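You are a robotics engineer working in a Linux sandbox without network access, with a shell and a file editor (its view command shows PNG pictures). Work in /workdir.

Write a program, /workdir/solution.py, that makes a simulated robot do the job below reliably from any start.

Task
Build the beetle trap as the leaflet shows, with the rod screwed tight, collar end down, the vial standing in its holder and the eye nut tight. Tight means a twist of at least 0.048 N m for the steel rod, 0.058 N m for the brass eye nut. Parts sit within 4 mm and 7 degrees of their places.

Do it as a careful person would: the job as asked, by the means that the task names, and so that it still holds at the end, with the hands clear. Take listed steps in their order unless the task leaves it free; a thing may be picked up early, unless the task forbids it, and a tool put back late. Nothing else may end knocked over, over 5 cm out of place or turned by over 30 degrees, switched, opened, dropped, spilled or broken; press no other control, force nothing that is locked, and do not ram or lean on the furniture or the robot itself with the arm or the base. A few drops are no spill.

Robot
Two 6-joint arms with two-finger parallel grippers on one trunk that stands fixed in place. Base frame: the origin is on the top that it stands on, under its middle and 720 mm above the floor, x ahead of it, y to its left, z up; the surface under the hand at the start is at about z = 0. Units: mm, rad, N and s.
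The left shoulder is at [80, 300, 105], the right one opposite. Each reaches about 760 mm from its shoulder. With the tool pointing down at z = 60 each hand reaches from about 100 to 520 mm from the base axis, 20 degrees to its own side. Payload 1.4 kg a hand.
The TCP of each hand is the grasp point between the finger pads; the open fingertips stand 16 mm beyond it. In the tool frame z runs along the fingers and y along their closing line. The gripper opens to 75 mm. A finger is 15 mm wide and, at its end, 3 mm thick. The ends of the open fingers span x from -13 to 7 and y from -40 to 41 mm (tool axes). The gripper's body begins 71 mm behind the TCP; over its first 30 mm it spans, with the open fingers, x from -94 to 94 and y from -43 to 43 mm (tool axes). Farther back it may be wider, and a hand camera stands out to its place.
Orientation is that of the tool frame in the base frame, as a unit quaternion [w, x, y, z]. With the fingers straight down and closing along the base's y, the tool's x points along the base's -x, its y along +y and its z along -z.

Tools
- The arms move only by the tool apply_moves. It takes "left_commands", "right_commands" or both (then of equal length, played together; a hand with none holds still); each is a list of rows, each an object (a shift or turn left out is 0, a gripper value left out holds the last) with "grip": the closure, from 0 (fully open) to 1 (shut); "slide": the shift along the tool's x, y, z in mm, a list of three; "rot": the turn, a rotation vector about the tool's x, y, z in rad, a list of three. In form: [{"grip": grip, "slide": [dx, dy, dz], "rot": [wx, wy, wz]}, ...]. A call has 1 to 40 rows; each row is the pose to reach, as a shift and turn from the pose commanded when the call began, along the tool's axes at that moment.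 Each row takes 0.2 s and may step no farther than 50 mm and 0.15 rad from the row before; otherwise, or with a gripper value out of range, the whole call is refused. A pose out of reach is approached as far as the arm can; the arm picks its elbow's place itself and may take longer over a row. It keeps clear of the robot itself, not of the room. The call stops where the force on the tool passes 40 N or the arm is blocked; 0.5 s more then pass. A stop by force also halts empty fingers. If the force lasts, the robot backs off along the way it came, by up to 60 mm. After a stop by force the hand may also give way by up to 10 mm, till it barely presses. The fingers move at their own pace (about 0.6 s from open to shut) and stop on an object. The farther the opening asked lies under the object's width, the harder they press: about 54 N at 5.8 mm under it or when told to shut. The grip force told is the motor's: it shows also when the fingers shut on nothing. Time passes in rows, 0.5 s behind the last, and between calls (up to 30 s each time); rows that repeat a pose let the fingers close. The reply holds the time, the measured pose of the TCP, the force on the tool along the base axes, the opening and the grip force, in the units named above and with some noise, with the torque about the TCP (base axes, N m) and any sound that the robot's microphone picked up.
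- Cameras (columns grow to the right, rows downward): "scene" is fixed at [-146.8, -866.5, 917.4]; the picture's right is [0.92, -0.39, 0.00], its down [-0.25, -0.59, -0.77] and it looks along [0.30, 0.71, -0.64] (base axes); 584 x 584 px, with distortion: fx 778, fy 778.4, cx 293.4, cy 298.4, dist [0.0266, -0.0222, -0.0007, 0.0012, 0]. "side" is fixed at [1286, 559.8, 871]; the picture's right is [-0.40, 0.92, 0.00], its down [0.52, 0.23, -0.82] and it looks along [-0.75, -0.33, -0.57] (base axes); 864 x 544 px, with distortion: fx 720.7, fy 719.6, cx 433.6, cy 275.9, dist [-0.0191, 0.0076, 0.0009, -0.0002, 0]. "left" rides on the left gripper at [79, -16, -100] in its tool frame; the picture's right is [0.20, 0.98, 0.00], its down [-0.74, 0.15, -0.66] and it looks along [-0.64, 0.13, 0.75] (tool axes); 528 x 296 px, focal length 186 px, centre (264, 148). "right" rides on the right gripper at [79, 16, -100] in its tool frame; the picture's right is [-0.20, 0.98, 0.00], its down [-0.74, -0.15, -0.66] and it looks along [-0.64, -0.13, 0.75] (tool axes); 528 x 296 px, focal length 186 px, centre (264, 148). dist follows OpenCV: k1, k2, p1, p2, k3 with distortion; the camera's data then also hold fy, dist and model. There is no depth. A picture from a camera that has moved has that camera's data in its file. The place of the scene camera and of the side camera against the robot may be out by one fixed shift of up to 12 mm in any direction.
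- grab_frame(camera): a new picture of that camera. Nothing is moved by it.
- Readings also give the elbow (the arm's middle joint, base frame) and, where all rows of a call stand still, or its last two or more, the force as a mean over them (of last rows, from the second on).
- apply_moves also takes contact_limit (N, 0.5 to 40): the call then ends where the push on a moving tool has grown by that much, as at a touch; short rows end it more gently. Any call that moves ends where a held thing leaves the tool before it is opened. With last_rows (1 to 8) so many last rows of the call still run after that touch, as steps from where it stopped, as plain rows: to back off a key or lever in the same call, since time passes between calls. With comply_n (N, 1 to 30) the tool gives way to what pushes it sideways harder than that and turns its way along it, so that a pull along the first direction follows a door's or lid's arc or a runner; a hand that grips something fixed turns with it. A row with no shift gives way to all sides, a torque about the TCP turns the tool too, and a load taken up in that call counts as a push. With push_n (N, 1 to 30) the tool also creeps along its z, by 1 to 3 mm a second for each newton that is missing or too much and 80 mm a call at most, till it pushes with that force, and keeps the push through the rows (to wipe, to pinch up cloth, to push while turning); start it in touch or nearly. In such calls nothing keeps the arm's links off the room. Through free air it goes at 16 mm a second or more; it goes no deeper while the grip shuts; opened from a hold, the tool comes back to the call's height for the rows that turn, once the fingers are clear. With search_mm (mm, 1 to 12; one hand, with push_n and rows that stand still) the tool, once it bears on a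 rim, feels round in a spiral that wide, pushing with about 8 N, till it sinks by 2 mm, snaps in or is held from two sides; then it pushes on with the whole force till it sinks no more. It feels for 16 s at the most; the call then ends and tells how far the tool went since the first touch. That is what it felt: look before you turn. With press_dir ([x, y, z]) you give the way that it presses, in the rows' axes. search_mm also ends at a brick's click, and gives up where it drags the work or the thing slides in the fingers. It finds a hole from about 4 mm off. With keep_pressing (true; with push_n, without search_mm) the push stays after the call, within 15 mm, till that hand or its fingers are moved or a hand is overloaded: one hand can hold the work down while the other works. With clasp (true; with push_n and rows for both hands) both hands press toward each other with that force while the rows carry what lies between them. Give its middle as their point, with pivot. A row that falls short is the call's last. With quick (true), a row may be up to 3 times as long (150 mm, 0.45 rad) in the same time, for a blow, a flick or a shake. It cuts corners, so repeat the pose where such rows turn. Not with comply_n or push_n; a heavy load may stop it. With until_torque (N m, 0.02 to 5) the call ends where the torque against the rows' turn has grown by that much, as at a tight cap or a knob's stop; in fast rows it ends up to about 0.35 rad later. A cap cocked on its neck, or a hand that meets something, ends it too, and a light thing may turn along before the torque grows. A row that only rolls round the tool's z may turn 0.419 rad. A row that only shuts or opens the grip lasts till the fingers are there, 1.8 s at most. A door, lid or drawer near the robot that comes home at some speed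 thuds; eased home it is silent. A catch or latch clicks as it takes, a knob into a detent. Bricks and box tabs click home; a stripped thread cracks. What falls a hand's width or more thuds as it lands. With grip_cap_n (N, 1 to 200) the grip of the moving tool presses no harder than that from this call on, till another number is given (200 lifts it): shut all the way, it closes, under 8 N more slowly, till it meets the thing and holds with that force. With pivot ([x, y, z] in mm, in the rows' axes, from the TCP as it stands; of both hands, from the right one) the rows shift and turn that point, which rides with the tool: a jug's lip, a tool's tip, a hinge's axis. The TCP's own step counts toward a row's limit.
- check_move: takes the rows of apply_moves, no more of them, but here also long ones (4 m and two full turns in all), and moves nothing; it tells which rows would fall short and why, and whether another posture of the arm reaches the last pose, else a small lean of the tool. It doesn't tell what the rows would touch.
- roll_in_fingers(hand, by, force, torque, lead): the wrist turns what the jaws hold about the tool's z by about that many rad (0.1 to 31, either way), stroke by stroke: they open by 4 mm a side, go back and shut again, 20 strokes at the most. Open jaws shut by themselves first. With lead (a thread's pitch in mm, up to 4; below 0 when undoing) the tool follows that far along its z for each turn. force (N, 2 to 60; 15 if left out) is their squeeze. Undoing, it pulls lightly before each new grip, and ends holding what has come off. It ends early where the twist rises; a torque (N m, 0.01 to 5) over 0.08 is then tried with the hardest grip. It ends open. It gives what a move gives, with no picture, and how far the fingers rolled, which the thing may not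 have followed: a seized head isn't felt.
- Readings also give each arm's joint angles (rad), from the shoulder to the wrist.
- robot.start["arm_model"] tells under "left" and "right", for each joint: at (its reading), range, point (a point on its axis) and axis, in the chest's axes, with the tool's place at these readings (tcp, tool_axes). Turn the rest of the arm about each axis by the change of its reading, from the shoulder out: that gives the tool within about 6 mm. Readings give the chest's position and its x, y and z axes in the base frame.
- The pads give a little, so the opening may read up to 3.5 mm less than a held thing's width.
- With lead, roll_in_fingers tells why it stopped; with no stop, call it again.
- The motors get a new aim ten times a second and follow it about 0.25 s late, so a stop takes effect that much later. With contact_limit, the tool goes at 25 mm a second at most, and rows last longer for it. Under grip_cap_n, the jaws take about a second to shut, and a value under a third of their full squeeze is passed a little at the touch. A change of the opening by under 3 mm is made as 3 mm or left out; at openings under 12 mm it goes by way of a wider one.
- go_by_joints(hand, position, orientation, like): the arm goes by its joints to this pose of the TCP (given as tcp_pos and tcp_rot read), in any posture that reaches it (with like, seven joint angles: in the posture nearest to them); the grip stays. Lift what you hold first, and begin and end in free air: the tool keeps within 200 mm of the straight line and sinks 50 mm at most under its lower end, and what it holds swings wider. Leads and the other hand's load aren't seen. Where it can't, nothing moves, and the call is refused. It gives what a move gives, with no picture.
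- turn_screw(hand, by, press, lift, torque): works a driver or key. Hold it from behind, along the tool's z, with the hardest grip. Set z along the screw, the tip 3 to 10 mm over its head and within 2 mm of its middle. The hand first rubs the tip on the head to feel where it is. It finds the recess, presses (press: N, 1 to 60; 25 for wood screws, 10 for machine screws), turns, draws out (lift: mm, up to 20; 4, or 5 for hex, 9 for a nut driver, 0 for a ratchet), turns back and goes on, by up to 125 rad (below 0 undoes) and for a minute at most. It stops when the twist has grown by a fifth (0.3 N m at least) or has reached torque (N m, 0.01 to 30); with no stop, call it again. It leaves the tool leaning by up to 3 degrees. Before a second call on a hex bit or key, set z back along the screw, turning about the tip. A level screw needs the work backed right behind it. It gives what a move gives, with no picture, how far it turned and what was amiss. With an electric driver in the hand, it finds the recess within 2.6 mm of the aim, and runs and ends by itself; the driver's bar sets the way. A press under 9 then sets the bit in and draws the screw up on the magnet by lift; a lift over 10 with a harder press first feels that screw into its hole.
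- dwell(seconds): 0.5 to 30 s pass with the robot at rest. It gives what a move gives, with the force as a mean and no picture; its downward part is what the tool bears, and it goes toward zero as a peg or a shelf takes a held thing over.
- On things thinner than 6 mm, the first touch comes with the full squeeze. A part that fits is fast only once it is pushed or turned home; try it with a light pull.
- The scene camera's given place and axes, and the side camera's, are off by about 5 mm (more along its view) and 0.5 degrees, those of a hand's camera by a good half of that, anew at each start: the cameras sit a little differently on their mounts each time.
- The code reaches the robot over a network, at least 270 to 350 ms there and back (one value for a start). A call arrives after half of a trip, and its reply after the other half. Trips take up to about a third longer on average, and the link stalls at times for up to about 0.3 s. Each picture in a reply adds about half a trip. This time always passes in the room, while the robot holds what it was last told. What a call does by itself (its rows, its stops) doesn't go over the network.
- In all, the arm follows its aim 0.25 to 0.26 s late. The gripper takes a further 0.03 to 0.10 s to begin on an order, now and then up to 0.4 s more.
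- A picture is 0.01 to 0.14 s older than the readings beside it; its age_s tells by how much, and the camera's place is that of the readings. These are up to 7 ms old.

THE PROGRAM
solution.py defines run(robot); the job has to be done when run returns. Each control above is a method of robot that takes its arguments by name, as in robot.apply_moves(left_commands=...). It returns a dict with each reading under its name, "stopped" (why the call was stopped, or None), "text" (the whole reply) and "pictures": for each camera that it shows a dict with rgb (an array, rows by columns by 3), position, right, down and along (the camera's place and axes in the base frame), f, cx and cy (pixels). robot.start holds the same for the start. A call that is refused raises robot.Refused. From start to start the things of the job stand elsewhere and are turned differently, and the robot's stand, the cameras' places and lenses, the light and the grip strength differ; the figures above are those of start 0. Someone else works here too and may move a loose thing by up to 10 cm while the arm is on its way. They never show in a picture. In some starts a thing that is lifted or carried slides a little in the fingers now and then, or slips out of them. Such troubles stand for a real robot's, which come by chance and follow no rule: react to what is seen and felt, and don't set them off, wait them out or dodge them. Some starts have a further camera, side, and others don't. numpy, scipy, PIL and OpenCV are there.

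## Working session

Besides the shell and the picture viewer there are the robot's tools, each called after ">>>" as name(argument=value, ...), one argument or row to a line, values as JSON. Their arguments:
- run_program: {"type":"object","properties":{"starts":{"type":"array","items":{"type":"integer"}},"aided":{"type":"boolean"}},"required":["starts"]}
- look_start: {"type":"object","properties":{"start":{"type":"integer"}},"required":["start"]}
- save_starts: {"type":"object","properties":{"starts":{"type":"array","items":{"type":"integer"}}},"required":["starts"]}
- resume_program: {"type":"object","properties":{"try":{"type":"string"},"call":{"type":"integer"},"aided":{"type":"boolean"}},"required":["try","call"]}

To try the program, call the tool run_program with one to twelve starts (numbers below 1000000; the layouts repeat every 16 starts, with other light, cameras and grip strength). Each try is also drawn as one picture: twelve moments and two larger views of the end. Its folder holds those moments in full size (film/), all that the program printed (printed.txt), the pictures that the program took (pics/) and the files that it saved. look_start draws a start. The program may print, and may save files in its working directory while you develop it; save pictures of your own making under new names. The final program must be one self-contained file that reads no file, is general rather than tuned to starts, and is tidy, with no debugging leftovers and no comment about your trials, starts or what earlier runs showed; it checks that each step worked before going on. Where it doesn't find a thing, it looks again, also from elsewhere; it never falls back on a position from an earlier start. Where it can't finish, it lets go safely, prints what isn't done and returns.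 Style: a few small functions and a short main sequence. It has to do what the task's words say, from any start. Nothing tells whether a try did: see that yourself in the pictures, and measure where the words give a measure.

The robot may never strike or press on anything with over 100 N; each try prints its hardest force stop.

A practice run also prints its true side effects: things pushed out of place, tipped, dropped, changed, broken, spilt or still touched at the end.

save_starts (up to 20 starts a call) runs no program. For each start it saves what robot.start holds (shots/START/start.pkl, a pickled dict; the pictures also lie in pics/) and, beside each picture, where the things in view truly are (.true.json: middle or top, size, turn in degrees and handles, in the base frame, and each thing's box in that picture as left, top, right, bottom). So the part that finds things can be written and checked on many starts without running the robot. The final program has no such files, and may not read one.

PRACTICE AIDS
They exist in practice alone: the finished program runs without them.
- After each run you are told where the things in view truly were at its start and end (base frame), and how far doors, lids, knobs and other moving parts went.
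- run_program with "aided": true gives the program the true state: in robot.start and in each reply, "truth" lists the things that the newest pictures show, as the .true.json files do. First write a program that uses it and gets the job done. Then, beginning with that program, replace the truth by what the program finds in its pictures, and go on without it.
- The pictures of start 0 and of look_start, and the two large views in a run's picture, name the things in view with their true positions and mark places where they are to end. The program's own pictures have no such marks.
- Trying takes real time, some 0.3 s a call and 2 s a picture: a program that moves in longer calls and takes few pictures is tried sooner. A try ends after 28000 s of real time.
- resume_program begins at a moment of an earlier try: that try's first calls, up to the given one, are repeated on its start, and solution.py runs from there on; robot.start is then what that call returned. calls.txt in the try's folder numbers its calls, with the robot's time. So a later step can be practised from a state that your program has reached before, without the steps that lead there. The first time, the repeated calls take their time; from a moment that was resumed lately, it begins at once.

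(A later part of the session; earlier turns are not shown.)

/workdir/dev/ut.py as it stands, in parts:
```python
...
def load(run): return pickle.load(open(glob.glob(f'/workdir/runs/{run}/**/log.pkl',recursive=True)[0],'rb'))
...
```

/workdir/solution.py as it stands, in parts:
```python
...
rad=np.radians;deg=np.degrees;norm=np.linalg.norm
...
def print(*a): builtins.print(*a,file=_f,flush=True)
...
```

```bash
cd /workdir; mkdir -p src; cat > src/10_geom.py <<'E'
"""Builds the beetle trap: rod, strainer, spacers and funnels, holder, vial, roof and eye nut.

The hand cameras first calibrate the arms and map the table. Every part is then found by fitting
its outline to the pictures. One hand carries a part while the other watches from the side.
Poses are 4 x 4 matrices in the base frame; lengths are in mm and angles in rad.
"""
import itertools

import cv2
import numpy as np
from numpy.linalg import inv, norm
from scipy import ndimage, sparse
from scipy.spatial.transform import Rotation

# ---------------------------------------------------------------- geometry

X, Y, Z = np.eye(3)
ORIGIN = np.zeros(3)
FLAT = np.array([1.0, 1.0, 0.0])
DEG = np.pi / 180


class Trouble(Exception):
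    """A step did not work."""


def unit(v):
    return v / (norm(v, axis=-1, keepdims=True) + 1e-12)


def turn(vector):
    return cv2.Rodrigues(np.asarray(vector, float))[0]


def turn_of(matrix):
    return Rotation.from_matrix(matrix[:3, :3]).as_rotvec()


def frame(place=ORIGIN, axes=np.eye(3)):
    pose = np.eye(4)
    pose[:3, :3], pose[:3, 3] = axes[:3, :3], place
    return pose


def at(pose, points=ORIGIN):
    """Points given in a pose's frame, in the frame that the pose is given in."""
    return np.asarray(points, float) @ pose[:3, :3].T + pose[:3, 3]


def shifted(pose, shift):
    return frame(at(pose) + shift, pose)


def swung(pose, vector, pivot):
    """The pose turned about a point."""
    return frame(pivot, turn(vector)) @ shifted(pose, -pivot)


def gap(pose, target):
    """The shift and the turn that lead from a pose to a target."""
    return np.r_[at(target) - at(pose), turn_of(target[:3, :3] @ pose[:3, :3].T)]


def nudged(pose, change):
    return frame(at(pose) + change[:3], turn(change[3:]) @ pose[:3, :3])


def line(start, end, step=30.0, angle=0.12):
    change = gap(start, end)
    count = int(max(norm(change[:3]) / step, norm(change[3:]) / angle)) + 1
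    return [nudged(start, change * (k + 1) / count) for k in range(count)]


def bearing(vector):
    return np.arctan2(vector[1], vector[0])


def heading(angle):
    return np.array([np.cos(angle), np.sin(angle), 0.0])


def wrapped(angle):
    return (angle + np.pi) % (2 * np.pi) - np.pi


def lean(axis, onto=Z):
    """The shortest turn that takes one unit vector to another."""
    normal = np.cross(axis, onto)
    return unit(normal) * np.arctan2(norm(normal), axis @ onto)


def aim(yaw, pitch, roll=0.0):
    """Tool axes: straight down, rolled, then pitched forward in the direction yaw."""
    return turn(Z * yaw) @ turn(Y * (np.pi - pitch)) @ turn(Z * roll)


E
cat > src/20_arm.py <<'E'
# ---------------------------------------------------------------- arms

JOINT_AXES = np.array([Z, Y, Y, Y, Z, X])
LINKS = np.array([[20.2, 0, 105.1], [0, 0, 264], [244.9, 0, 59.8], [73.8, 0, 0], [0, 0, 0],
                  [166.4, 0, -44.1]])
LOWEST = np.array([-2.55, -1.5, -1.5, -1.52, -1.51, -2.03])
HIGHEST = np.array([2.55, 2.03, 1.46, 1.52, 1.51, 2.03])
FULL_OPENING = 75.0


def chain(foot, joints):
    """The tool's pose, the joints' places and the Jacobian of an arm."""
    place, axes, places, directions = foot, np.eye(3), [], []
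    for axis, link, angle in zip(JOINT_AXES, LINKS, joints):
        places.append(place)
        directions.append(axes @ axis)
        axes = axes @ turn(axis * angle)
        place = place + axes @ link
    jacobian = np.c_[np.cross(directions, place - places), directions].T
    return frame(place, axes @ turn(Y * np.pi / 2)), np.array(places), jacobian


class Arm:
    """One arm. Its poses are true ones: the joints' offsets are added to what the motors tell."""

    def __init__(self, robot, name):
        self.robot, self.name = robot, name
        self.side = 1 if name == "left" else -1
        self.foot = np.array([60.0, 300.0 * self.side, 0.0])
        self.offsets = np.zeros(6)
        lens = [[0.2031 * self.side, 0.9792, 0], [-0.7386, 0.153 * self.side, -0.6565],
                [-0.6428, 0.1336 * self.side, 0.7543]]
        self.mount = frame([78.5, -16.5 * self.side, -100.1],
                           Rotation.from_matrix(np.transpose(lens)).as_matrix())
        self.load = None
        self.read(robot.start)
        self.sent, self.in_step = self.told, False

    def read(self, reply):
        self.reply = reply
        a = reply[self.name + "_joint angles"]
        self.motors = np.array([-self.side * a[0], a[1], a[3] - np.pi / 2, a[4],
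                                self.side * (a[5] - np.pi / 2), -self.side * a[6]])
        self.told = frame(reply[self.name + "_tcp_pos"], chain(self.foot, self.motors)[0])
        self.opening = reply[self.name + "_opening"]
        self.force = np.array(reply[self.name + "_contact_force"])

    @property
    def joints(self):
        return self.motors + self.offsets

    @property
    def pose(self):
        rounding = at(self.told) - at(chain(self.foot, self.motors)[0])
        return shifted(chain(self.foot, self.joints)[0], rounding)

    @property
    def goal(self):
        """The true pose that the last command stands for."""
        return chain(self.foot, self.descend(self.sent, self.motors)[0] + self.offsets)[0]

    def descend(self, pose, joints):
        for _ in range(25):
            reached, _, jacobian = chain(self.foot, joints)
            weights = np.array([1, 1, 1, 200, 200, 200])
            error, jacobian = gap(reached, pose) * weights, jacobian * weights[:, None]
            if norm(error) < 0.01:
                break
            step = np.linalg.solve(jacobian.T @ jacobian + 10 * np.eye(6), jacobian.T @ error)
            joints = np.clip(joints + step / max(1, 2 * abs(step).max()), LOWEST - 0.15,
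                             HIGHEST + 0.15)
        return joints, norm(error)

    def solve(self, pose, near=None, margin=0.0):
        """The true joint angles for a pose, or None where it is out of reach."""
        if near is None:
            near = np.array([bearing(at(pose, [-44, 0, -166]) - self.foot), 0.4, 0, 0.7, 0, 0])
        joints, error = self.descend(pose, near)
        motors = joints - self.offsets
        inside = (motors > LOWEST + margin).all() and (motors < HIGHEST - margin).all()
        return joints if error < 0.3 and inside else None

    def play(self, postures, opening=None, **options):
        """Runs through a list of true joint angles, one a row. Tells whether it got to the end."""
        for first in range(0, len(postures), 40):
            poses = [chain(self.foot, q - self.offsets)[0] for q in postures[first:first + 40]]
            steps = [inv(self.sent) @ pose for pose in poses]
            rows = [{"slide": at(s).tolist(), "rot": turn_of(s).tolist()} for s in steps]
            if opening is not None:
                rows[0]["grip"] = float(np.clip(1 - opening / FULL_OPENING, 0, 1))
            self.read(self.robot.apply_moves(**{self.name + "_commands": rows}, **options))
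            self.sent = poses[-1]
            if self.reply["stopped"] or any("out of reach" in key for key in self.reply):
                self.sent, self.in_step = self.told, False
                return False
        return True

    def follow(self, poses, **options):
        postures = [self.joints]
        for pose in poses:
            postures.append(self.solve(pose, postures[-1], -0.012))
            if postures[-1] is None:
                raise Trouble(f"the {self.name} arm can't reach {at(pose).round()}")
        return self.play(postures[1:], **options)

    def move(self, pose, step=30.0, angle=0.12, **options):
        return self.follow(line(self.goal, pose, step, angle), **options)

    def grip(self, opening, force=200):
        row = {"grip": float(np.clip(1 - opening / FULL_OPENING, 0, 1))}
        self.read(self.robot.apply_moves(**{self.name + "_commands": [row]}, grip_cap_n=force))

    def glide(self, start, end):
        """Postures on the straight way through joint space, a row apart."""
        count = 1
        while True:
            postures = np.linspace(start, end, count + 1)
            poses = [chain(self.foot, q)[0] for q in postures]
            steps = np.array([gap(a, b) for a, b in zip(poses, poses[1:])])
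            excess = max(norm(steps[:, :3], axis=1).max() / 44,
                         norm(steps[:, 3:], axis=1).max() / 0.138)
            if excess <= 1:
                return list(postures[1:])
            count = int(count * excess) + 1

    def get_in_step(self):
        """After a stop the robot's own command is unknown; an absolute move sets it anew."""
        if not self.in_step:
            x, y, z, w = Rotation.from_matrix(self.sent[:3, :3]).as_quat().tolist()
            try:
                self.read(self.robot.go_by_joints(hand=self.name, orientation=[w, x, y, z],
                                                  position=at(self.sent).tolist()))
                self.in_step = True
            except self.robot.Refused:
                pass

    def look(self):
        picture = self.robot.grab_frame(camera=self.name)["pictures"][self.name]
        return View(picture, self)


E
cat > dev/hook.py <<'E'


# ---- development wrapper
import pickle as _pk, time as _tm, traceback as _tb
np.set_printoptions(precision=2, suppress=True, linewidth=200)
_out = open('out.txt', 'w') if __name__ != 'offline' else None
_LOG = []
_KEEP = []
def note(*a): print(f'[{len(_LOG)}]', *a, file=_out, flush=True)
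def keep(tag, **k): _KEEP.append((len(_LOG), tag, _freeze(k)))
def _freeze(o):
    if isinstance(o, dict): return {k: _freeze(v) for k, v in o.items()}
    if type(o) in (list, tuple): return [_freeze(v) for v in o]
    if type(o).__name__ == 'View': return {'__view__': {k: v for k, v in o.__dict__.items() if k in ('rgb', 'pose', 'tool', 'motors', 'opening', 'side', 'focal', 'centre', 'mount')}}
    if type(o).__name__ == 'Arm': return {'__arm__': {k: _freeze(v) for k, v in o.__dict__.items() if k not in ('robot', 'reply', 'other', 'table')}}
    if type(o).__name__ == 'Part': return {'__part__': {k: (v.name if k == 'kind' else _freeze(v)) for k, v in o.__dict__.items()}}
    if isinstance(o, np.ndarray) and o.size < 1000: return o.copy()
    return o
def truth(name):
    return [t for t in _TRUTH[0] if t['name'].endswith(name)]
def tshow(name): return [(t['centre'], t.get('yaw'), t.get('tilt')) for t in truth(name)]
_TRUTH = [[]]
class _Proxy:
    def __init__(s, r): s._r = r; s.start = r.start; s.Refused = r.Refused; _TRUTH[0] = r.start.get('truth', [])
    def __getattr__(s, n):
        def f(**k):
            try: d = getattr(s._r, n)(**k)
            except s.Refused as e:
                _LOG.append((n, k, {'refused': str(e)})); note('REFUSED', n, e); raise
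            _LOG.append((n, k, d)); _TRUTH[0] = d.get('truth') or _TRUTH[0]
            ex = {a: b for a, b in d.items() if b and not a.startswith(('left_', 'right_', 'chest', 'left joints', 'right joints')) and a not in ('text', 't', 'truth', 'pictures', 'taken') and 'mean' not in a}
            if ex and n != 'check_move': note('  reply', n, d.get('t'), ex)
            return d
        return f
_run = run
def run(robot):
    t0 = _tm.time(); c0 = _tm.process_time()
    try: _run(_Proxy(robot))
    except Exception: note(_tb.format_exc()); raise
    finally:
        note('real', round(_tm.time() - t0), 'cpu', round(_tm.process_time() - c0))
        _pk.dump((robot.start, _LOG, _KEEP), open('log.pkl', 'wb'))
E
cat > dev/e4.py <<'E'
class View:
    def __init__(s,p,a):
        s.rgb=p['rgb'];s.motors=a.motors;s.tool=a.pose;s.opening=a.opening;s.side=a.side
SURVEY = [(0, 270, 150, 0, 10, 0, 75), (0, 270, 150, 0, 10, -65, 75), (0, 240, 150, 0, 10, -118, 0),
          (-10, 350, 140, -10, 15, -45, 0),(-10, 350, 140, -10, 15, 50, 0),
          (-40, 280, 150, -40, 10, 115, 0), (-45, 280, 150, -45, 10, 60, 0), (-60, 230, 150, -60, 10, 0, 0), (-55, 240, 150, -55, 10, -70, 75),
          (-40, 400, 110, -40, 32, 0, 75), (-45, 360, 270, -45, 42, 0, 75), (-40, 380, 240, -85, 60, 0, 40), (-25, 400, 230, 10, 60, 0, 40),
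          (0, 280, 230, 0, 32, 0, 75)]
def run(robot):
    for h in ('right','left'):
        a=Arm(robot,h);a.get_in_step();s=a.side
        for az,r,z,yaw,pitch,roll,o in SURVEY:
            q=a.solve(frame(a.foot+heading(az*s*DEG)*r+Z*z,aim(yaw*s*DEG,pitch*DEG,roll*s*DEG)))
            if q is None: note('no',az,r,z,roll);continue
            a.play(a.glide(a.solve(a.goal,a.joints,-1),q),opening=o);a.get_in_step()
            keep('survey',v=a.look())
E
cat src/10_geom.py src/20_arm.py dev/e4.py dev/hook.py > solution.py
cat > /tmp/a.py <<'E'
import pickle,types
g={'__name__':'offline'};exec(open('solution.py').read(),g);globals().update(g)
a=Arm(types.SimpleNamespace(start=pickle.load(open('shots/0/start.pkl','rb'))),'left');s=1
for az,r,z,yaw,pitch,roll,o in SURVEY:
    T=frame(a.foot+heading(az*s*DEG)*r+Z*z,aim(yaw*s*DEG,pitch*DEG,roll*s*DEG));C=T@a.mount
    print(a.solve(T),at(T),at(C),C[:3,2])
E
./py /tmp/a.py
```

```text
[0.   0.   0.14 1.26 0.   0.  ] [330. 300. 150.] [235.31 283.5  234.95] [ 0.76  0.13 -0.63]
[ 0.15 -0.08  0.24  1.24 -0.03 -0.98] [330. 300. 150.] [294.67 221.88 245.42] [ 0.28  0.64 -0.72]
[ 0.2  -0.34  0.47  1.28 -0.03 -1.86] [300. 300. 150.] [333.26 238.43 257.51] [-0.28  0.5  -0.82]
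[-0.08  0.18 -0.    1.13 -0.02 -0.7 ] [404.68 239.22 140.  ] [325.8  184.92 225.34] [ 0.63  0.45 -0.64]
[-0.28  0.17  0.01  1.13  0.03  0.78] [404.68 239.22 140.  ] [327.75 303.08 220.36] [ 0.61 -0.52 -0.6 ]
[-0.87 -0.18  0.35  1.23  0.03  1.84] [274.49 120.02 150.  ] [325.14 179.5  251.74] [-0.42 -0.48 -0.77]
[-0.92 -0.03  0.19  1.24  0.02  0.91] [257.99 102.01 150.  ] [250.65 193.82 239.28] [ 0.05 -0.74 -0.67]
[-1.05 -0.15  0.28  1.27  0.   -0.  ] [175.   100.81 150.  ] [113.37 174.57 234.95] [ 0.5  -0.59 -0.63]
[-0.78 -0.21  0.34  1.26 -0.03 -1.04] [197.66 103.4  150.  ] [116.23  81.25 246.61] [ 0.66  0.19 -0.73]
[-0.7   0.15  0.2   0.66 -0.    0.  ] [366.42  42.88 110.  ] [264.18 107.13 153.29] [ 0.81 -0.51 -0.3 ]
[-0.79 -0.06 -0.15  1.05  0.   -0.  ] [314.56  45.44 270.  ] [214.28 122.39 291.86] [ 0.79 -0.6  -0.13]
[-0.41 -0.03  0.08  0.84 -0.86  0.74] [351.1   55.74 240.  ] [323.68 179.76 222.07] [ 0.22 -0.96  0.18]
[-0.67 -0.07  0.18  0.6   0.7  -0.51] [422.52 130.95 230.  ] [301.36  92.83 212.07] [0.94 0.3  0.18]
[ 0.   -0.24  0.09  1.16  0.    0.  ] [340. 300. 230.] [220.38 283.5  273.29] [ 0.94  0.13 -0.3 ]
```

```bash
cd /workdir && ls -la . src dev runs && cat src/10_geom.py src/20_arm.py dev/e4.py dev/hook.py
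```

```text
.:
total 56
drwxr-xr-x  8 agent agent  4096 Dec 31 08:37 .
drwxr-xr-x 22 root  root   4096 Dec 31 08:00 ..
drwxr-xr-x  2 agent agent  4096 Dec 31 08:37 dev
drwxr-xr-x  2 agent agent  4096 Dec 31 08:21 pics
-rwxr-xr-x  1 agent agent    66 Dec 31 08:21 py
drwxr-xr-x  8 agent agent  4096 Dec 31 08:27 runs
drwxr-xr-x 26 agent agent  4096 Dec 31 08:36 shots
-rw-r--r--  1 agent agent 12426 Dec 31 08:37 solution.py
drwxr-xr-x  2 agent agent  4096 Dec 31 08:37 src
drwxr-xr-x  3 agent agent  4096 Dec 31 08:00 start0
-rw-r--r--  1 agent agent   759 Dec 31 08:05 tab.py

dev:
total 60
drwxr-xr-x 2 agent agent 4096 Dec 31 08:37 .
drwxr-xr-x 8 agent agent 4096 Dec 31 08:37 ..
-rw-r--r-- 1 agent agent 1044 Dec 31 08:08 arm0.py
-rw-r--r-- 1 agent agent 2782 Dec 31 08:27 arm1.py
-rw-r--r-- 1 agent agent 7125 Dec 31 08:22 ba0.py
-rw-r--r-- 1 agent agent 1278 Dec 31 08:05 base0.py
-rw-r--r-- 1 agent agent 1494 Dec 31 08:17 e2.py
-rw-r--r-- 1 agent agent 1374 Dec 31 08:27 e3.py
-rw-r--r-- 1 agent agent 1047 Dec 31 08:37 e4.py
-rw-r--r-- 1 agent agent 6346 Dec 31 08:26 eng0.py
-rw-r--r-- 1 agent agent 2295 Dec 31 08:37 hook.py
-rw-r--r-- 1 agent agent 1736 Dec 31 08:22 kin.py
-rw-r--r-- 1 agent agent 1046 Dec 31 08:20 ut.py

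runs:
total 32
drwxr-xr-x 8 agent agent 4096 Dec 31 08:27 .
drwxr-xr-x 8 agent agent 4096 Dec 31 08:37 ..
drwxr-xr-x 3 agent agent 4096 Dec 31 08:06 002_start9
drwxr-xr-x 4 agent agent 4096 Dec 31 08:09 003_start0
drwxr-xr-x 4 agent agent 4096 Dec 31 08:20 004_start0
drwxr-xr-x 4 agent agent 4096 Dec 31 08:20 004_start12
drwxr-xr-x 4 agent agent 4096 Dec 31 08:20 004_start13
drwxr-xr-x 4 agent agent 4096 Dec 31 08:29 005_start14

src:
total 20
drwxr-xr-x 2 agent agent 4096 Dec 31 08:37 .
drwxr-xr-x 8 agent agent 4096 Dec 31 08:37 ..
-rw-r--r-- 1 agent agent 2613 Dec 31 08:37 10_geom.py
-rw-r--r-- 1 agent agent 6471 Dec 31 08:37 20_arm.py
"""Builds the beetle trap: rod, strainer, spacers and funnels, holder, vial, roof and eye nut.

The hand cameras first calibrate the arms and map the table. Every part is then found by fitting
its outline to the pictures. One hand carries a part while the other watches from the side.
Poses are 4 x 4 matrices in the base frame; lengths are in mm and angles in rad.
"""
import itertools

import cv2
import numpy as np
from numpy.linalg import inv, norm
from scipy import ndimage, sparse
from scipy.spatial.transform import Rotation

# ---------------------------------------------------------------- geometry

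X, Y, Z = np.eye(3)
ORIGIN = np.zeros(3)
FLAT = np.array([1.0, 1.0, 0.0])
DEG = np.pi / 180


class Trouble(Exception):
    """A step did not work."""


def unit(v):
    return v / (norm(v, axis=-1, keepdims=True) + 1e-12)


def turn(vector):
    return cv2.Rodrigues(np.asarray(vector, float))[0]


def turn_of(matrix):
    return Rotation.from_matrix(matrix[:3, :3]).as_rotvec()


def frame(place=ORIGIN, axes=np.eye(3)):
    pose = np.eye(4)
    pose[:3, :3], pose[:3, 3] = axes[:3, :3], place
    return pose


def at(pose, points=ORIGIN):
    """Points given in a pose's frame, in the frame that the pose is given in."""
    return np.asarray(points, float) @ pose[:3, :3].T + pose[:3, 3]


def shifted(pose, shift):
    return frame(at(pose) + shift, pose)


def swung(pose, vector, pivot):
    """The pose turned about a point."""
    return frame(pivot, turn(vector)) @ shifted(pose, -pivot)


def gap(pose, target):
    """The shift and the turn that lead from a pose to a target."""
    return np.r_[at(target) - at(pose), turn_of(target[:3, :3] @ pose[:3, :3].T)]


def nudged(pose, change):
    return frame(at(pose) + change[:3], turn(change[3:]) @ pose[:3, :3])


def line(start, end, step=30.0, angle=0.12):
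    change = gap(start, end)
    count = int(max(norm(change[:3]) / step, norm(change[3:]) / angle)) + 1
    return [nudged(start, change * (k + 1) / count) for k in range(count)]


def bearing(vector):
    return np.arctan2(vector[1], vector[0])


def heading(angle):
    return np.array([np.cos(angle), np.sin(angle), 0.0])


def wrapped(angle):
    return (angle + np.pi) % (2 * np.pi) - np.pi


def lean(axis, onto=Z):
    """The shortest turn that takes one unit vector to another."""
    normal = np.cross(axis, onto)
    return unit(normal) * np.arctan2(norm(normal), axis @ onto)


def aim(yaw, pitch, roll=0.0):
    """Tool axes: straight down, rolled, then pitched forward in the direction yaw."""
    return turn(Z * yaw) @ turn(Y * (np.pi - pitch)) @ turn(Z * roll)


# ---------------------------------------------------------------- arms

JOINT_AXES = np.array([Z, Y, Y, Y, Z, X])
LINKS = np.array([[20.2, 0, 105.1], [0, 0, 264], [244.9, 0, 59.8], [73.8, 0, 0], [0, 0, 0],
                  [166.4, 0, -44.1]])
LOWEST = np.array([-2.55, -1.5, -1.5, -1.52, -1.51, -2.03])
HIGHEST = np.array([2.55, 2.03, 1.46, 1.52, 1.51, 2.03])
FULL_OPENING = 75.0


def chain(foot, joints):
    """The tool's pose, the joints' places and the Jacobian of an arm."""
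    place, axes, places, directions = foot, np.eye(3), [], []
    for axis, link, angle in zip(JOINT_AXES, LINKS, joints):
        places.append(place)
        directions.append(axes @ axis)
        axes = axes @ turn(axis * angle)
        place = place + axes @ link
    jacobian = np.c_[np.cross(directions, place - places), directions].T
    return frame(place, axes @ turn(Y * np.pi / 2)), np.array(places), jacobian


class Arm:
    """One arm. Its poses are true ones: the joints' offsets are added to what the motors tell."""

    def __init__(self, robot, name):
        self.robot, self.name = robot, name
        self.side = 1 if name == "left" else -1
        self.foot = np.array([60.0, 300.0 * self.side, 0.0])
        self.offsets = np.zeros(6)
        lens = [[0.2031 * self.side, 0.9792, 0], [-0.7386, 0.153 * self.side, -0.6565],
                [-0.6428, 0.1336 * self.side, 0.7543]]
        self.mount = frame([78.5, -16.5 * self.side, -100.1],
                           Rotation.from_matrix(np.transpose(lens)).as_matrix())
        self.load = None
        self.read(robot.start)
        self.sent, self.in_step = self.told, False

    def read(self, reply):
        self.reply = reply
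        a = reply[self.name + "_joint angles"]
        self.motors = np.array([-self.side * a[0], a[1], a[3] - np.pi / 2, a[4],
                                self.side * (a[5] - np.pi / 2), -self.side * a[6]])
        self.told = frame(reply[self.name + "_tcp_pos"], chain(self.foot, self.motors)[0])
        self.opening = reply[self.name + "_opening"]
        self.force = np.array(reply[self.name + "_contact_force"])

    @property
    def joints(self):
        return self.motors + self.offsets

    @property
    def pose(self):
        rounding = at(self.told) - at(chain(self.foot, self.motors)[0])
        return shifted(chain(self.foot, self.joints)[0], rounding)

    @property
    def goal(self):
        """The true pose that the last command stands for."""
        return chain(self.foot, self.descend(self.sent, self.motors)[0] + self.offsets)[0]

    def descend(self, pose, joints):
        for _ in range(25):
            reached, _, jacobian = chain(self.foot, joints)
            weights = np.array([1, 1, 1, 200, 200, 200])
            error, jacobian = gap(reached, pose) * weights, jacobian * weights[:, None]
            if norm(error) < 0.01:
                break
            step = np.linalg.solve(jacobian.T @ jacobian + 10 * np.eye(6), jacobian.T @ error)
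            joints = np.clip(joints + step / max(1, 2 * abs(step).max()), LOWEST - 0.15,
                             HIGHEST + 0.15)
        return joints, norm(error)

    def solve(self, pose, near=None, margin=0.0):
        """The true joint angles for a pose, or None where it is out of reach."""
        if near is None:
            near = np.array([bearing(at(pose, [-44, 0, -166]) - self.foot), 0.4, 0, 0.7, 0, 0])
        joints, error = self.descend(pose, near)
        motors = joints - self.offsets
        inside = (motors > LOWEST + margin).all() and (motors < HIGHEST - margin).all()
        return joints if error < 0.3 and inside else None

    def play(self, postures, opening=None, **options):
        """Runs through a list of true joint angles, one a row. Tells whether it got to the end."""
        for first in range(0, len(postures), 40):
            poses = [chain(self.foot, q - self.offsets)[0] for q in postures[first:first + 40]]
            steps = [inv(self.sent) @ pose for pose in poses]
            rows = [{"slide": at(s).tolist(), "rot": turn_of(s).tolist()} for s in steps]
            if opening is not None:
                rows[0]["grip"] = float(np.clip(1 - opening / FULL_OPENING, 0, 1))
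            self.read(self.robot.apply_moves(**{self.name + "_commands": rows}, **options))
            self.sent = poses[-1]
            if self.reply["stopped"] or any("out of reach" in key for key in self.reply):
                self.sent, self.in_step = self.told, False
                return False
        return True

    def follow(self, poses, **options):
        postures = [self.joints]
        for pose in poses:
            postures.append(self.solve(pose, postures[-1], -0.012))
            if postures[-1] is None:
                raise Trouble(f"the {self.name} arm can't reach {at(pose).round()}")
        return self.play(postures[1:], **options)

    def move(self, pose, step=30.0, angle=0.12, **options):
        return self.follow(line(self.goal, pose, step, angle), **options)

    def grip(self, opening, force=200):
        row = {"grip": float(np.clip(1 - opening / FULL_OPENING, 0, 1))}
        self.read(self.robot.apply_moves(**{self.name + "_commands": [row]}, grip_cap_n=force))

    def glide(self, start, end):
        """Postures on the straight way through joint space, a row apart."""
        count = 1
        while True:
            postures = np.linspace(start, end, count + 1)
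            poses = [chain(self.foot, q)[0] for q in postures]
            steps = np.array([gap(a, b) for a, b in zip(poses, poses[1:])])
            excess = max(norm(steps[:, :3], axis=1).max() / 44,
                         norm(steps[:, 3:], axis=1).max() / 0.138)
            if excess <= 1:
                return list(postures[1:])
            count = int(count * excess) + 1

    def get_in_step(self):
        """After a stop the robot's own command is unknown; an absolute move sets it anew."""
        if not self.in_step:
            x, y, z, w = Rotation.from_matrix(self.sent[:3, :3]).as_quat().tolist()
            try:
                self.read(self.robot.go_by_joints(hand=self.name, orientation=[w, x, y, z],
                                                  position=at(self.sent).tolist()))
                self.in_step = True
            except self.robot.Refused:
                pass

    def look(self):
        picture = self.robot.grab_frame(camera=self.name)["pictures"][self.name]
        return View(picture, self)


class View:
    def __init__(s,p,a):
        s.rgb=p['rgb'];s.motors=a.motors;s.tool=a.pose;s.opening=a.opening;s.side=a.side
SURVEY = [(0, 270, 150, 0, 10, 0, 75), (0, 270, 150, 0, 10, -65, 75), (0, 240, 150, 0, 10, -118, 0),
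          (-10, 350, 140, -10, 15, -45, 0),(-10, 350, 140, -10, 15, 50, 0),
          (-40, 280, 150, -40, 10, 115, 0), (-45, 280, 150, -45, 10, 60, 0), (-60, 230, 150, -60, 10, 0, 0), (-55, 240, 150, -55, 10, -70, 75),
          (-40, 400, 110, -40, 32, 0, 75), (-45, 360, 270, -45, 42, 0, 75), (-40, 380, 240, -85, 60, 0, 40), (-25, 400, 230, 10, 60, 0, 40),
          (0, 280, 230, 0, 32, 0, 75)]
def run(robot):
    for h in ('right','left'):
        a=Arm(robot,h);a.get_in_step();s=a.side
        for az,r,z,yaw,pitch,roll,o in SURVEY:
            q=a.solve(frame(a.foot+heading(az*s*DEG)*r+Z*z,aim(yaw*s*DEG,pitch*DEG,roll*s*DEG)))
            if q is None: note('no',az,r,z,roll);continue
            a.play(a.glide(a.solve(a.goal,a.joints,-1),q),opening=o);a.get_in_step()
            keep('survey',v=a.look())


# ---- development wrapper
import pickle as _pk, time as _tm, traceback as _tb
np.set_printoptions(precision=2, suppress=True, linewidth=200)
_out = open('out.txt', 'w') if __name__ != 'offline' else None
_LOG = []
_KEEP = []
def note(*a): print(f'[{len(_LOG)}]', *a, file=_out, flush=True)
def keep(tag, **k): _KEEP.append((len(_LOG), tag, _freeze(k)))
def _freeze(o):
    if isinstance(o, dict): return {k: _freeze(v) for k, v in o.items()}
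    if type(o) in (list, tuple): return [_freeze(v) for v in o]
    if type(o).__name__ == 'View': return {'__view__': {k: v for k, v in o.__dict__.items() if k in ('rgb', 'pose', 'tool', 'motors', 'opening', 'side', 'focal', 'centre', 'mount')}}
    if type(o).__name__ == 'Arm': return {'__arm__': {k: _freeze(v) for k, v in o.__dict__.items() if k not in ('robot', 'reply', 'other', 'table')}}
    if type(o).__name__ == 'Part': return {'__part__': {k: (v.name if k == 'kind' else _freeze(v)) for k, v in o.__dict__.items()}}
    if isinstance(o, np.ndarray) and o.size < 1000: return o.copy()
    return o
def truth(name):
    return [t for t in _TRUTH[0] if t['name'].endswith(name)]
def tshow(name): return [(t['centre'], t.get('yaw'), t.get('tilt')) for t in truth(name)]
_TRUTH = [[]]
class _Proxy:
    def __init__(s, r): s._r = r; s.start = r.start; s.Refused = r.Refused; _TRUTH[0] = r.start.get('truth', [])
    def __getattr__(s, n):
        def f(**k):
            try: d = getattr(s._r, n)(**k)
            except s.Refused as e:
                _LOG.append((n, k, {'refused': str(e)})); note('REFUSED', n, e); raise
            _LOG.append((n, k, d)); _TRUTH[0] = d.get('truth') or _TRUTH[0]
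            ex = {a: b for a, b in d.items() if b and not a.startswith(('left_', 'right_', 'chest', 'left joints', 'right joints')) and a not in ('text', 't', 'truth', 'pictures', 'taken') and 'mean' not in a}
            if ex and n != 'check_move': note('  reply', n, d.get('t'), ex)
            return d
        return f
_run = run
def run(robot):
    t0 = _tm.time(); c0 = _tm.process_time()
    try: _run(_Proxy(robot))
    except Exception: note(_tb.format_exc()); raise
    finally:
        note('real', round(_tm.time() - t0), 'cpu', round(_tm.process_time() - c0))
        _pk.dump((robot.start, _LOG, _KEEP), open('log.pkl', 'wb'))
```

```bash
cd /workdir && cat dev/eng0.py dev/ut.py tab.py py
```

```text
from ut import *
def unit(v): return v/(norm(v,axis=-1,keepdims=True)+1e-12)
class View:
    def __init__(s,rgb,c,R,f=186.4):
        s.rgb=rgb;s.c=c;s.R=R;s.f=f;s.mid=np.array([263.5,147.5]);s.img=np.sqrt(rgb.astype('f4')+10)*16
    def px(s,P):
        l=(P-s.c)@s.R;return l[...,:2]/np.maximum(l[...,2:],1)*s.f+s.mid
    def jac(s,P):
        l=(P-s.c)@s.R;D=np.zeros((len(P),2,3));D[:,0,0]=D[:,1,1]=1;D[:,:,2]=-l[:,:2]/l[:,2:]
        return (D*s.f/l[:,2,None,None])@s.R.T
    def at(s,uv): return cv2.remap(s.img,uv.astype('f4'),None,cv2.INTER_CUBIC,borderMode=cv2.BORDER_REPLICATE)
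def lathe(prof,o=(0,0,0),R=np.eye(3)): return (np.array(prof,float),np.array(o,float),R)
def hits(model,eye,P):
    best=np.full(len(P),np.inf)
    for prof,o,R in model:
        e=(eye-o)@R;d=(P-eye)@R
        for (r0,z0),(r1,z1) in zip(prof,prof[1:]):
          with np.errstate(all='ignore'):
            if abs(z1-z0)<1e-6:
                t=(z0-e[2])/d[:,2];r=norm(e[:2]+t[:,None]*d[:,:2],axis=1)
                best=np.where((t>0)&((r-r0)*(r-r1)<=0),np.minimum(best,t),best)
            else:
                k=(r1-r0)/(z1-z0);m=r0+k*(e[2]-z0);n=k*d[:,2]
                a=(d[:,:2]**2).sum(1)-n*n;b=d[:,:2]@e[:2]-m*n;c=e[:2]@e[:2]-m*m
                for sg in(-1,1):
                    t=(-b+sg*np.sqrt(b*b-a*c))/a;z=e[2]+t*d[:,2]
                    best=np.where((t>0)&((z-z0)*(z-z1)<=0),np.minimum(best,t),best)
    return best
def contour(model,eye,step,counts=None):
    P=[];T=[];cnt=[];it=iter(counts or [])
    for prof,o,R in model:
        e=(eye-o)@R;p=[];t=[]
        for r,z in (prof[:-1] if (prof[0]==prof[-1]).all() else prof):
            if r>0:
                n=next(it) if counts else max(8,int(6.28*r/step));cnt.append(n)
                a=np.arange(n)*2*np.pi/n
                p.append(np.c_[r*np.cos(a),r*np.sin(a),a*0+z]);t.append(np.c_[-np.sin(a),np.cos(a),a*0])
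        for (r0,z0),(r1,z1) in zip(prof,prof[1:]):
            if z1-z0>1e-6:
                c=(r0+(r1-r0)/(z1-z0)*(e[2]-z0))/norm(e[:2])
                n=next(it) if counts else int(np.hypot(r1-r0,z1-z0)/step)*(abs(c)<1);cnt.append(n)
                for sg in(-1,1):
                    a=np.arctan2(e[1],e[0])+sg*np.arccos(np.clip(c,-1,1));u=np.array([np.cos(a),np.sin(a),0])
                    A,B=u*r0+Z*z0,u*r1+Z*z1
                    p.append(A+(B-A)*(np.arange(n)[:,None]+.5)/max(n,1));t.append(np.tile(unit(B-A),(n,1)))
        P.append(np.concatenate(p)@R.T+o);T.append(np.concatenate(t)@R.T)
    return np.concatenate(P),np.concatenate(T),cnt
def visible(model,eye,P): return (1-hits(model,eye,P))*norm(P-eye,axis=1)<.05
def edges(v,P,T,sig):
    uv=v.px(P);D=v.jac(P);t=unit(np.einsum('nij,nj->ni',D,T));n=np.c_[-t[:,1],t[:,0]]
    k=int(5*sig+3);s=np.arange(-k-1,k+2)*.5
    L=uv[:,None]+n[:,None]*s[:,None]
    I=(v.at(L)+v.at(L+t[:,None])+v.at(L-t[:,None]))/3
    g=norm(I[:,2:]-I[:,:-2],axis=2);s=s[2:-2];a,b,c=g[:,:-2],g[:,1:-1],g[:,2:]
    sc=(b>=a)*(b>c)*b*b/(b*b+15**2)*np.exp(-.5*(s/sig)**2)
    j=sc.argmax(1);i=np.arange(len(j));a,b,c=a[i,j],b[i,j],c[i,j]
    d=s[j]+.5*np.clip(.5*(a-c)/np.minimum(a-2*b+c,-1e-6),-.5,.5)
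    ok=(uv>3).all(1)&(uv<[524,292]).all(1)
    return uv,n,d,sc[i,j]*ok,np.einsum('ni,nij->nj',n,D)
def fit(model,p,R,v,sigs=(3,2,1.5,1,1,.7,.7),tilt=.01,yaw=.1):
    p0,R0=p,R
    for sig in sigs:
        eye=(v.c-p)@R;P,T,_=contour(model,eye,2*norm(eye)/v.f);ok=visible(model,eye,P);P,T=P[ok]@R.T,T[ok]@R.T
        uv,n,d,w,J=edges(v,P+p,T,sig);J=np.c_[J,np.cross(P,J)]
        pr=np.array([5,5,5,tilt,tilt,yaw])**-2.*sig**2
        x=np.linalg.solve(J.T@(J*w[:,None])+np.diag(pr),J.T@(w*d)-pr*np.r_[p-p0,logR(R@R0.T)])
        p=p+x[:3];R=rv(x[3:])@R
    return p,R,w.mean()
def draw(model,p,R,v,size=400):
    eye=(v.c-p)@R;P,T,_=contour(model,eye,2*norm(eye)/v.f);P=P[visible(model,eye,P)]@R.T+p;uv=v.px(P)
    m=(uv.max(0)+uv.min(0))/2;r=np.ptp(uv,axis=0).max()/2+5;im=crop(v.rgb,m,r,size)
    im=(255*(im/255.)**.7).astype('u1')
    for q in (uv-m)*size/2/r+size/2: cv2.circle(im,(int(q[0]*8),int(q[1]*8)),8,(0,255,255),-1,cv2.LINE_AA,3)
    return im[::-1,::-1]
RING=rv(X*np.pi/2)
MODELS={
'cup':(lambda a:[lathe([(a[0],0),(a[0],a[1]),(a[2],a[1]),(a[2],a[3]),(a[4],a[3]),(a[4],a[5]),(a[6],a[5]),(a[6],a[7]),(a[8],a[7]),(a[8],0),(a[0],0)])],[51,6,49.5,50,47,6,9,18,4.2],25),
'funnel':(lambda a:[lathe([(a[0],0),(a[1],a[2]),(a[3],a[2]),(a[4],0),(a[0],0)]),lathe([(a[5],0),(a[5],a[6]),(a[7],a[6]),(a[7],0),(a[5],0)])],[22,45,32,43,20,7.5,32,4.2],16),
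'strainer':(lambda a:[lathe([(a[0],0),(a[0],a[1]),(a[2],a[1]),(a[2],a[3]),(a[4],a[3]),(a[4],0),(a[0],0)])],[33.5,3,8.5,15,4.2],7.5),
'spacer':(lambda a:[lathe([(a[0],0),(a[0],a[1]),(a[2],a[1]),(a[2],0),(a[0],0)])],[8.7,16,4.2],8),
'rain roof':(lambda a:[lathe([(a[0],a[1]),(a[2],a[3]),(a[2],a[4]),(a[5],a[4]),(a[5],a[1]),(a[0],a[1])])],[60,1,10,10,22,4.2],11),
'vial':(lambda a:[lathe([(0,0),(a[0],0),(a[0],a[1]),(a[2],a[1]),(a[2],a[3]),(0,a[3])])],[8,24,7,31],15.5),
'holder':(lambda a:[lathe([(a[0],0),(a[0],a[1]),(a[2],a[1]),(a[2],0),(a[0],0)],(a[3],0,0)),lathe([(0,0),(a[4],0),(a[4],a[5]),(a[6],a[5]),(a[6],a[7]),(0,a[7])],(a[8],0,0))],[7.5,38,4.2,-15.5,13,16,10,3,11],19),
'nut':(lambda a:[lathe([(0,10),(a[0],10),(a[0],0),(a[1],0),(a[1],a[2]),(a[3],a[4]),(0,a[4])]),lathe([(a[5],-a[6]),(a[5],a[6]),(a[7],a[6]),(a[7],-a[6]),(a[5],-a[6])],(0,0,a[8]),RING)],[4,12,15,8,18,13,2.5,9,30],21.5),
}
def truepose(t,h):
    R=rv(Z*rad(t['yaw']))@rv(X*rad(t['tilt']));return np.array(t['centre'])-R@Z*h,R
def grain(v):
    if not hasattr(v,'G'):
        b=cv2.GaussianBlur(v.img,(0,0),.6)
        g=((cv2.Sobel(b,-1,1,0)+1j*cv2.Sobel(b,-1,0,1))**2).sum(2)/64
        v.G=g/(abs(g)+7**2)
    return v.G
def coarse(model,p,R,v,mm=15,depths=(-12,-8,-4,0,4,8,12)):
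    eye=(v.c-p)@R;P,T,_=contour(model,eye,3*norm(eye)/v.f);ok=visible(model,eye,P);P,T=P[ok]@R.T,T[ok]@R.T
    k=max(1,len(P)//150);P,T=P[::k],T[::k]
    t=unit(np.einsum('nij,nj->ni',v.jac(P+p),T));n=(-t[:,1]-1j*t[:,0])**2
    w=unit(p-v.c);u=unit(np.cross(w,v.R[:,1]));st=1.3*((p-v.c)@v.R[:,2])/v.f;g=np.arange(-mm,mm,st)
    S=np.stack(np.meshgrid(g,g,depths),-1).reshape(-1,3)@np.array([u,np.cross(w,u),w])
    uv=v.px(P+p+S[:,None]).round().astype(int);G=np.pad(grain(v)[1:-1,1:-1],1)
    sc=(G[uv[...,1].clip(0,295),uv[...,0].clip(0,527)]*n).real.mean(1)
    return p+S[sc.argmax()],R,sc.max()
import sys,glob,json
sys.path.insert(0,'/workdir/dev')
from kin import *
def load(run): return pickle.load(open(glob.glob(f'/workdir/runs/{run}/**/log.pkl',recursive=True)[0],'rb'))
def proj(c,P):
    d=np.asarray(P,float)-c['position'];z=d@c['along']
    return np.stack([d@c['right']/z*c['f']+c['cx'],d@c['down']/z*c.get('fy',c['f'])+c['cy']],-1)
def sheet(ims,cols,fn='/workdir/pics/a.png',labels=None):
    h=max(i.shape[0] for i in ims);w=max(i.shape[1] for i in ims)
    W=np.zeros(((len(ims)+cols-1)//cols*h,cols*w,3),np.uint8)
    for k,i in enumerate(ims):
        i=np.ascontiguousarray(i).copy()
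        if i.ndim==2:i=np.dstack([i]*3)
        if labels: cv2.putText(i,str(labels[k]),(3,14),0,.5,(0,0,0),3);cv2.putText(i,str(labels[k]),(3,14),0,.5,(255,255,0),1)
        W[k//cols*h:k//cols*h+i.shape[0],k%cols*w:k%cols*w+i.shape[1]]=i
    cv2.imwrite(fn,W[...,::-1])
def crop(im,uv,r,size=320):
    s=size/(2*r);M=np.array([[s,0,size/2-s*uv[0]],[0,s,size/2-s*uv[1]]])
    return cv2.warpAffine(im,M,(size,size),flags=cv2.INTER_CUBIC)
import json,glob,pickle,sys
def truth(s):
    T={}
    for f in sorted(glob.glob(f'shots/{s}/pics/*.true.json')):
        for t in json.load(open(f))['things']:
            T[(t['name'],tuple(t['centre']))]=t
    return [T[k] for k in sorted(T)]
if __name__=='__main__':
  for s in range(16):
    d=pickle.load(open(f'shots/{s}/start.pkl','rb'))
    print('==',s,list(d['pictures']),d['left_tcp_pos'],d['right_tcp_pos'],d['pictures']['scene']['position'],d['pictures']['scene']['rgb'].shape,d['pictures']['scene']['f'],d['pictures']['left']['f'],d['pictures']['left']['rgb'].shape)
    print('; '.join('%s %d,%d,%d y%d t%d'%(t['name'].split()[-1] if 'board' not in t['name'] else t['name'],*t['centre'],t.get('yaw',999),t.get('tilt',999)) for t in truth(s)))
#!/bin/bash
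PYTHONPATH=/workdir/dev:$PYTHONPATH exec python3 "$@"
```

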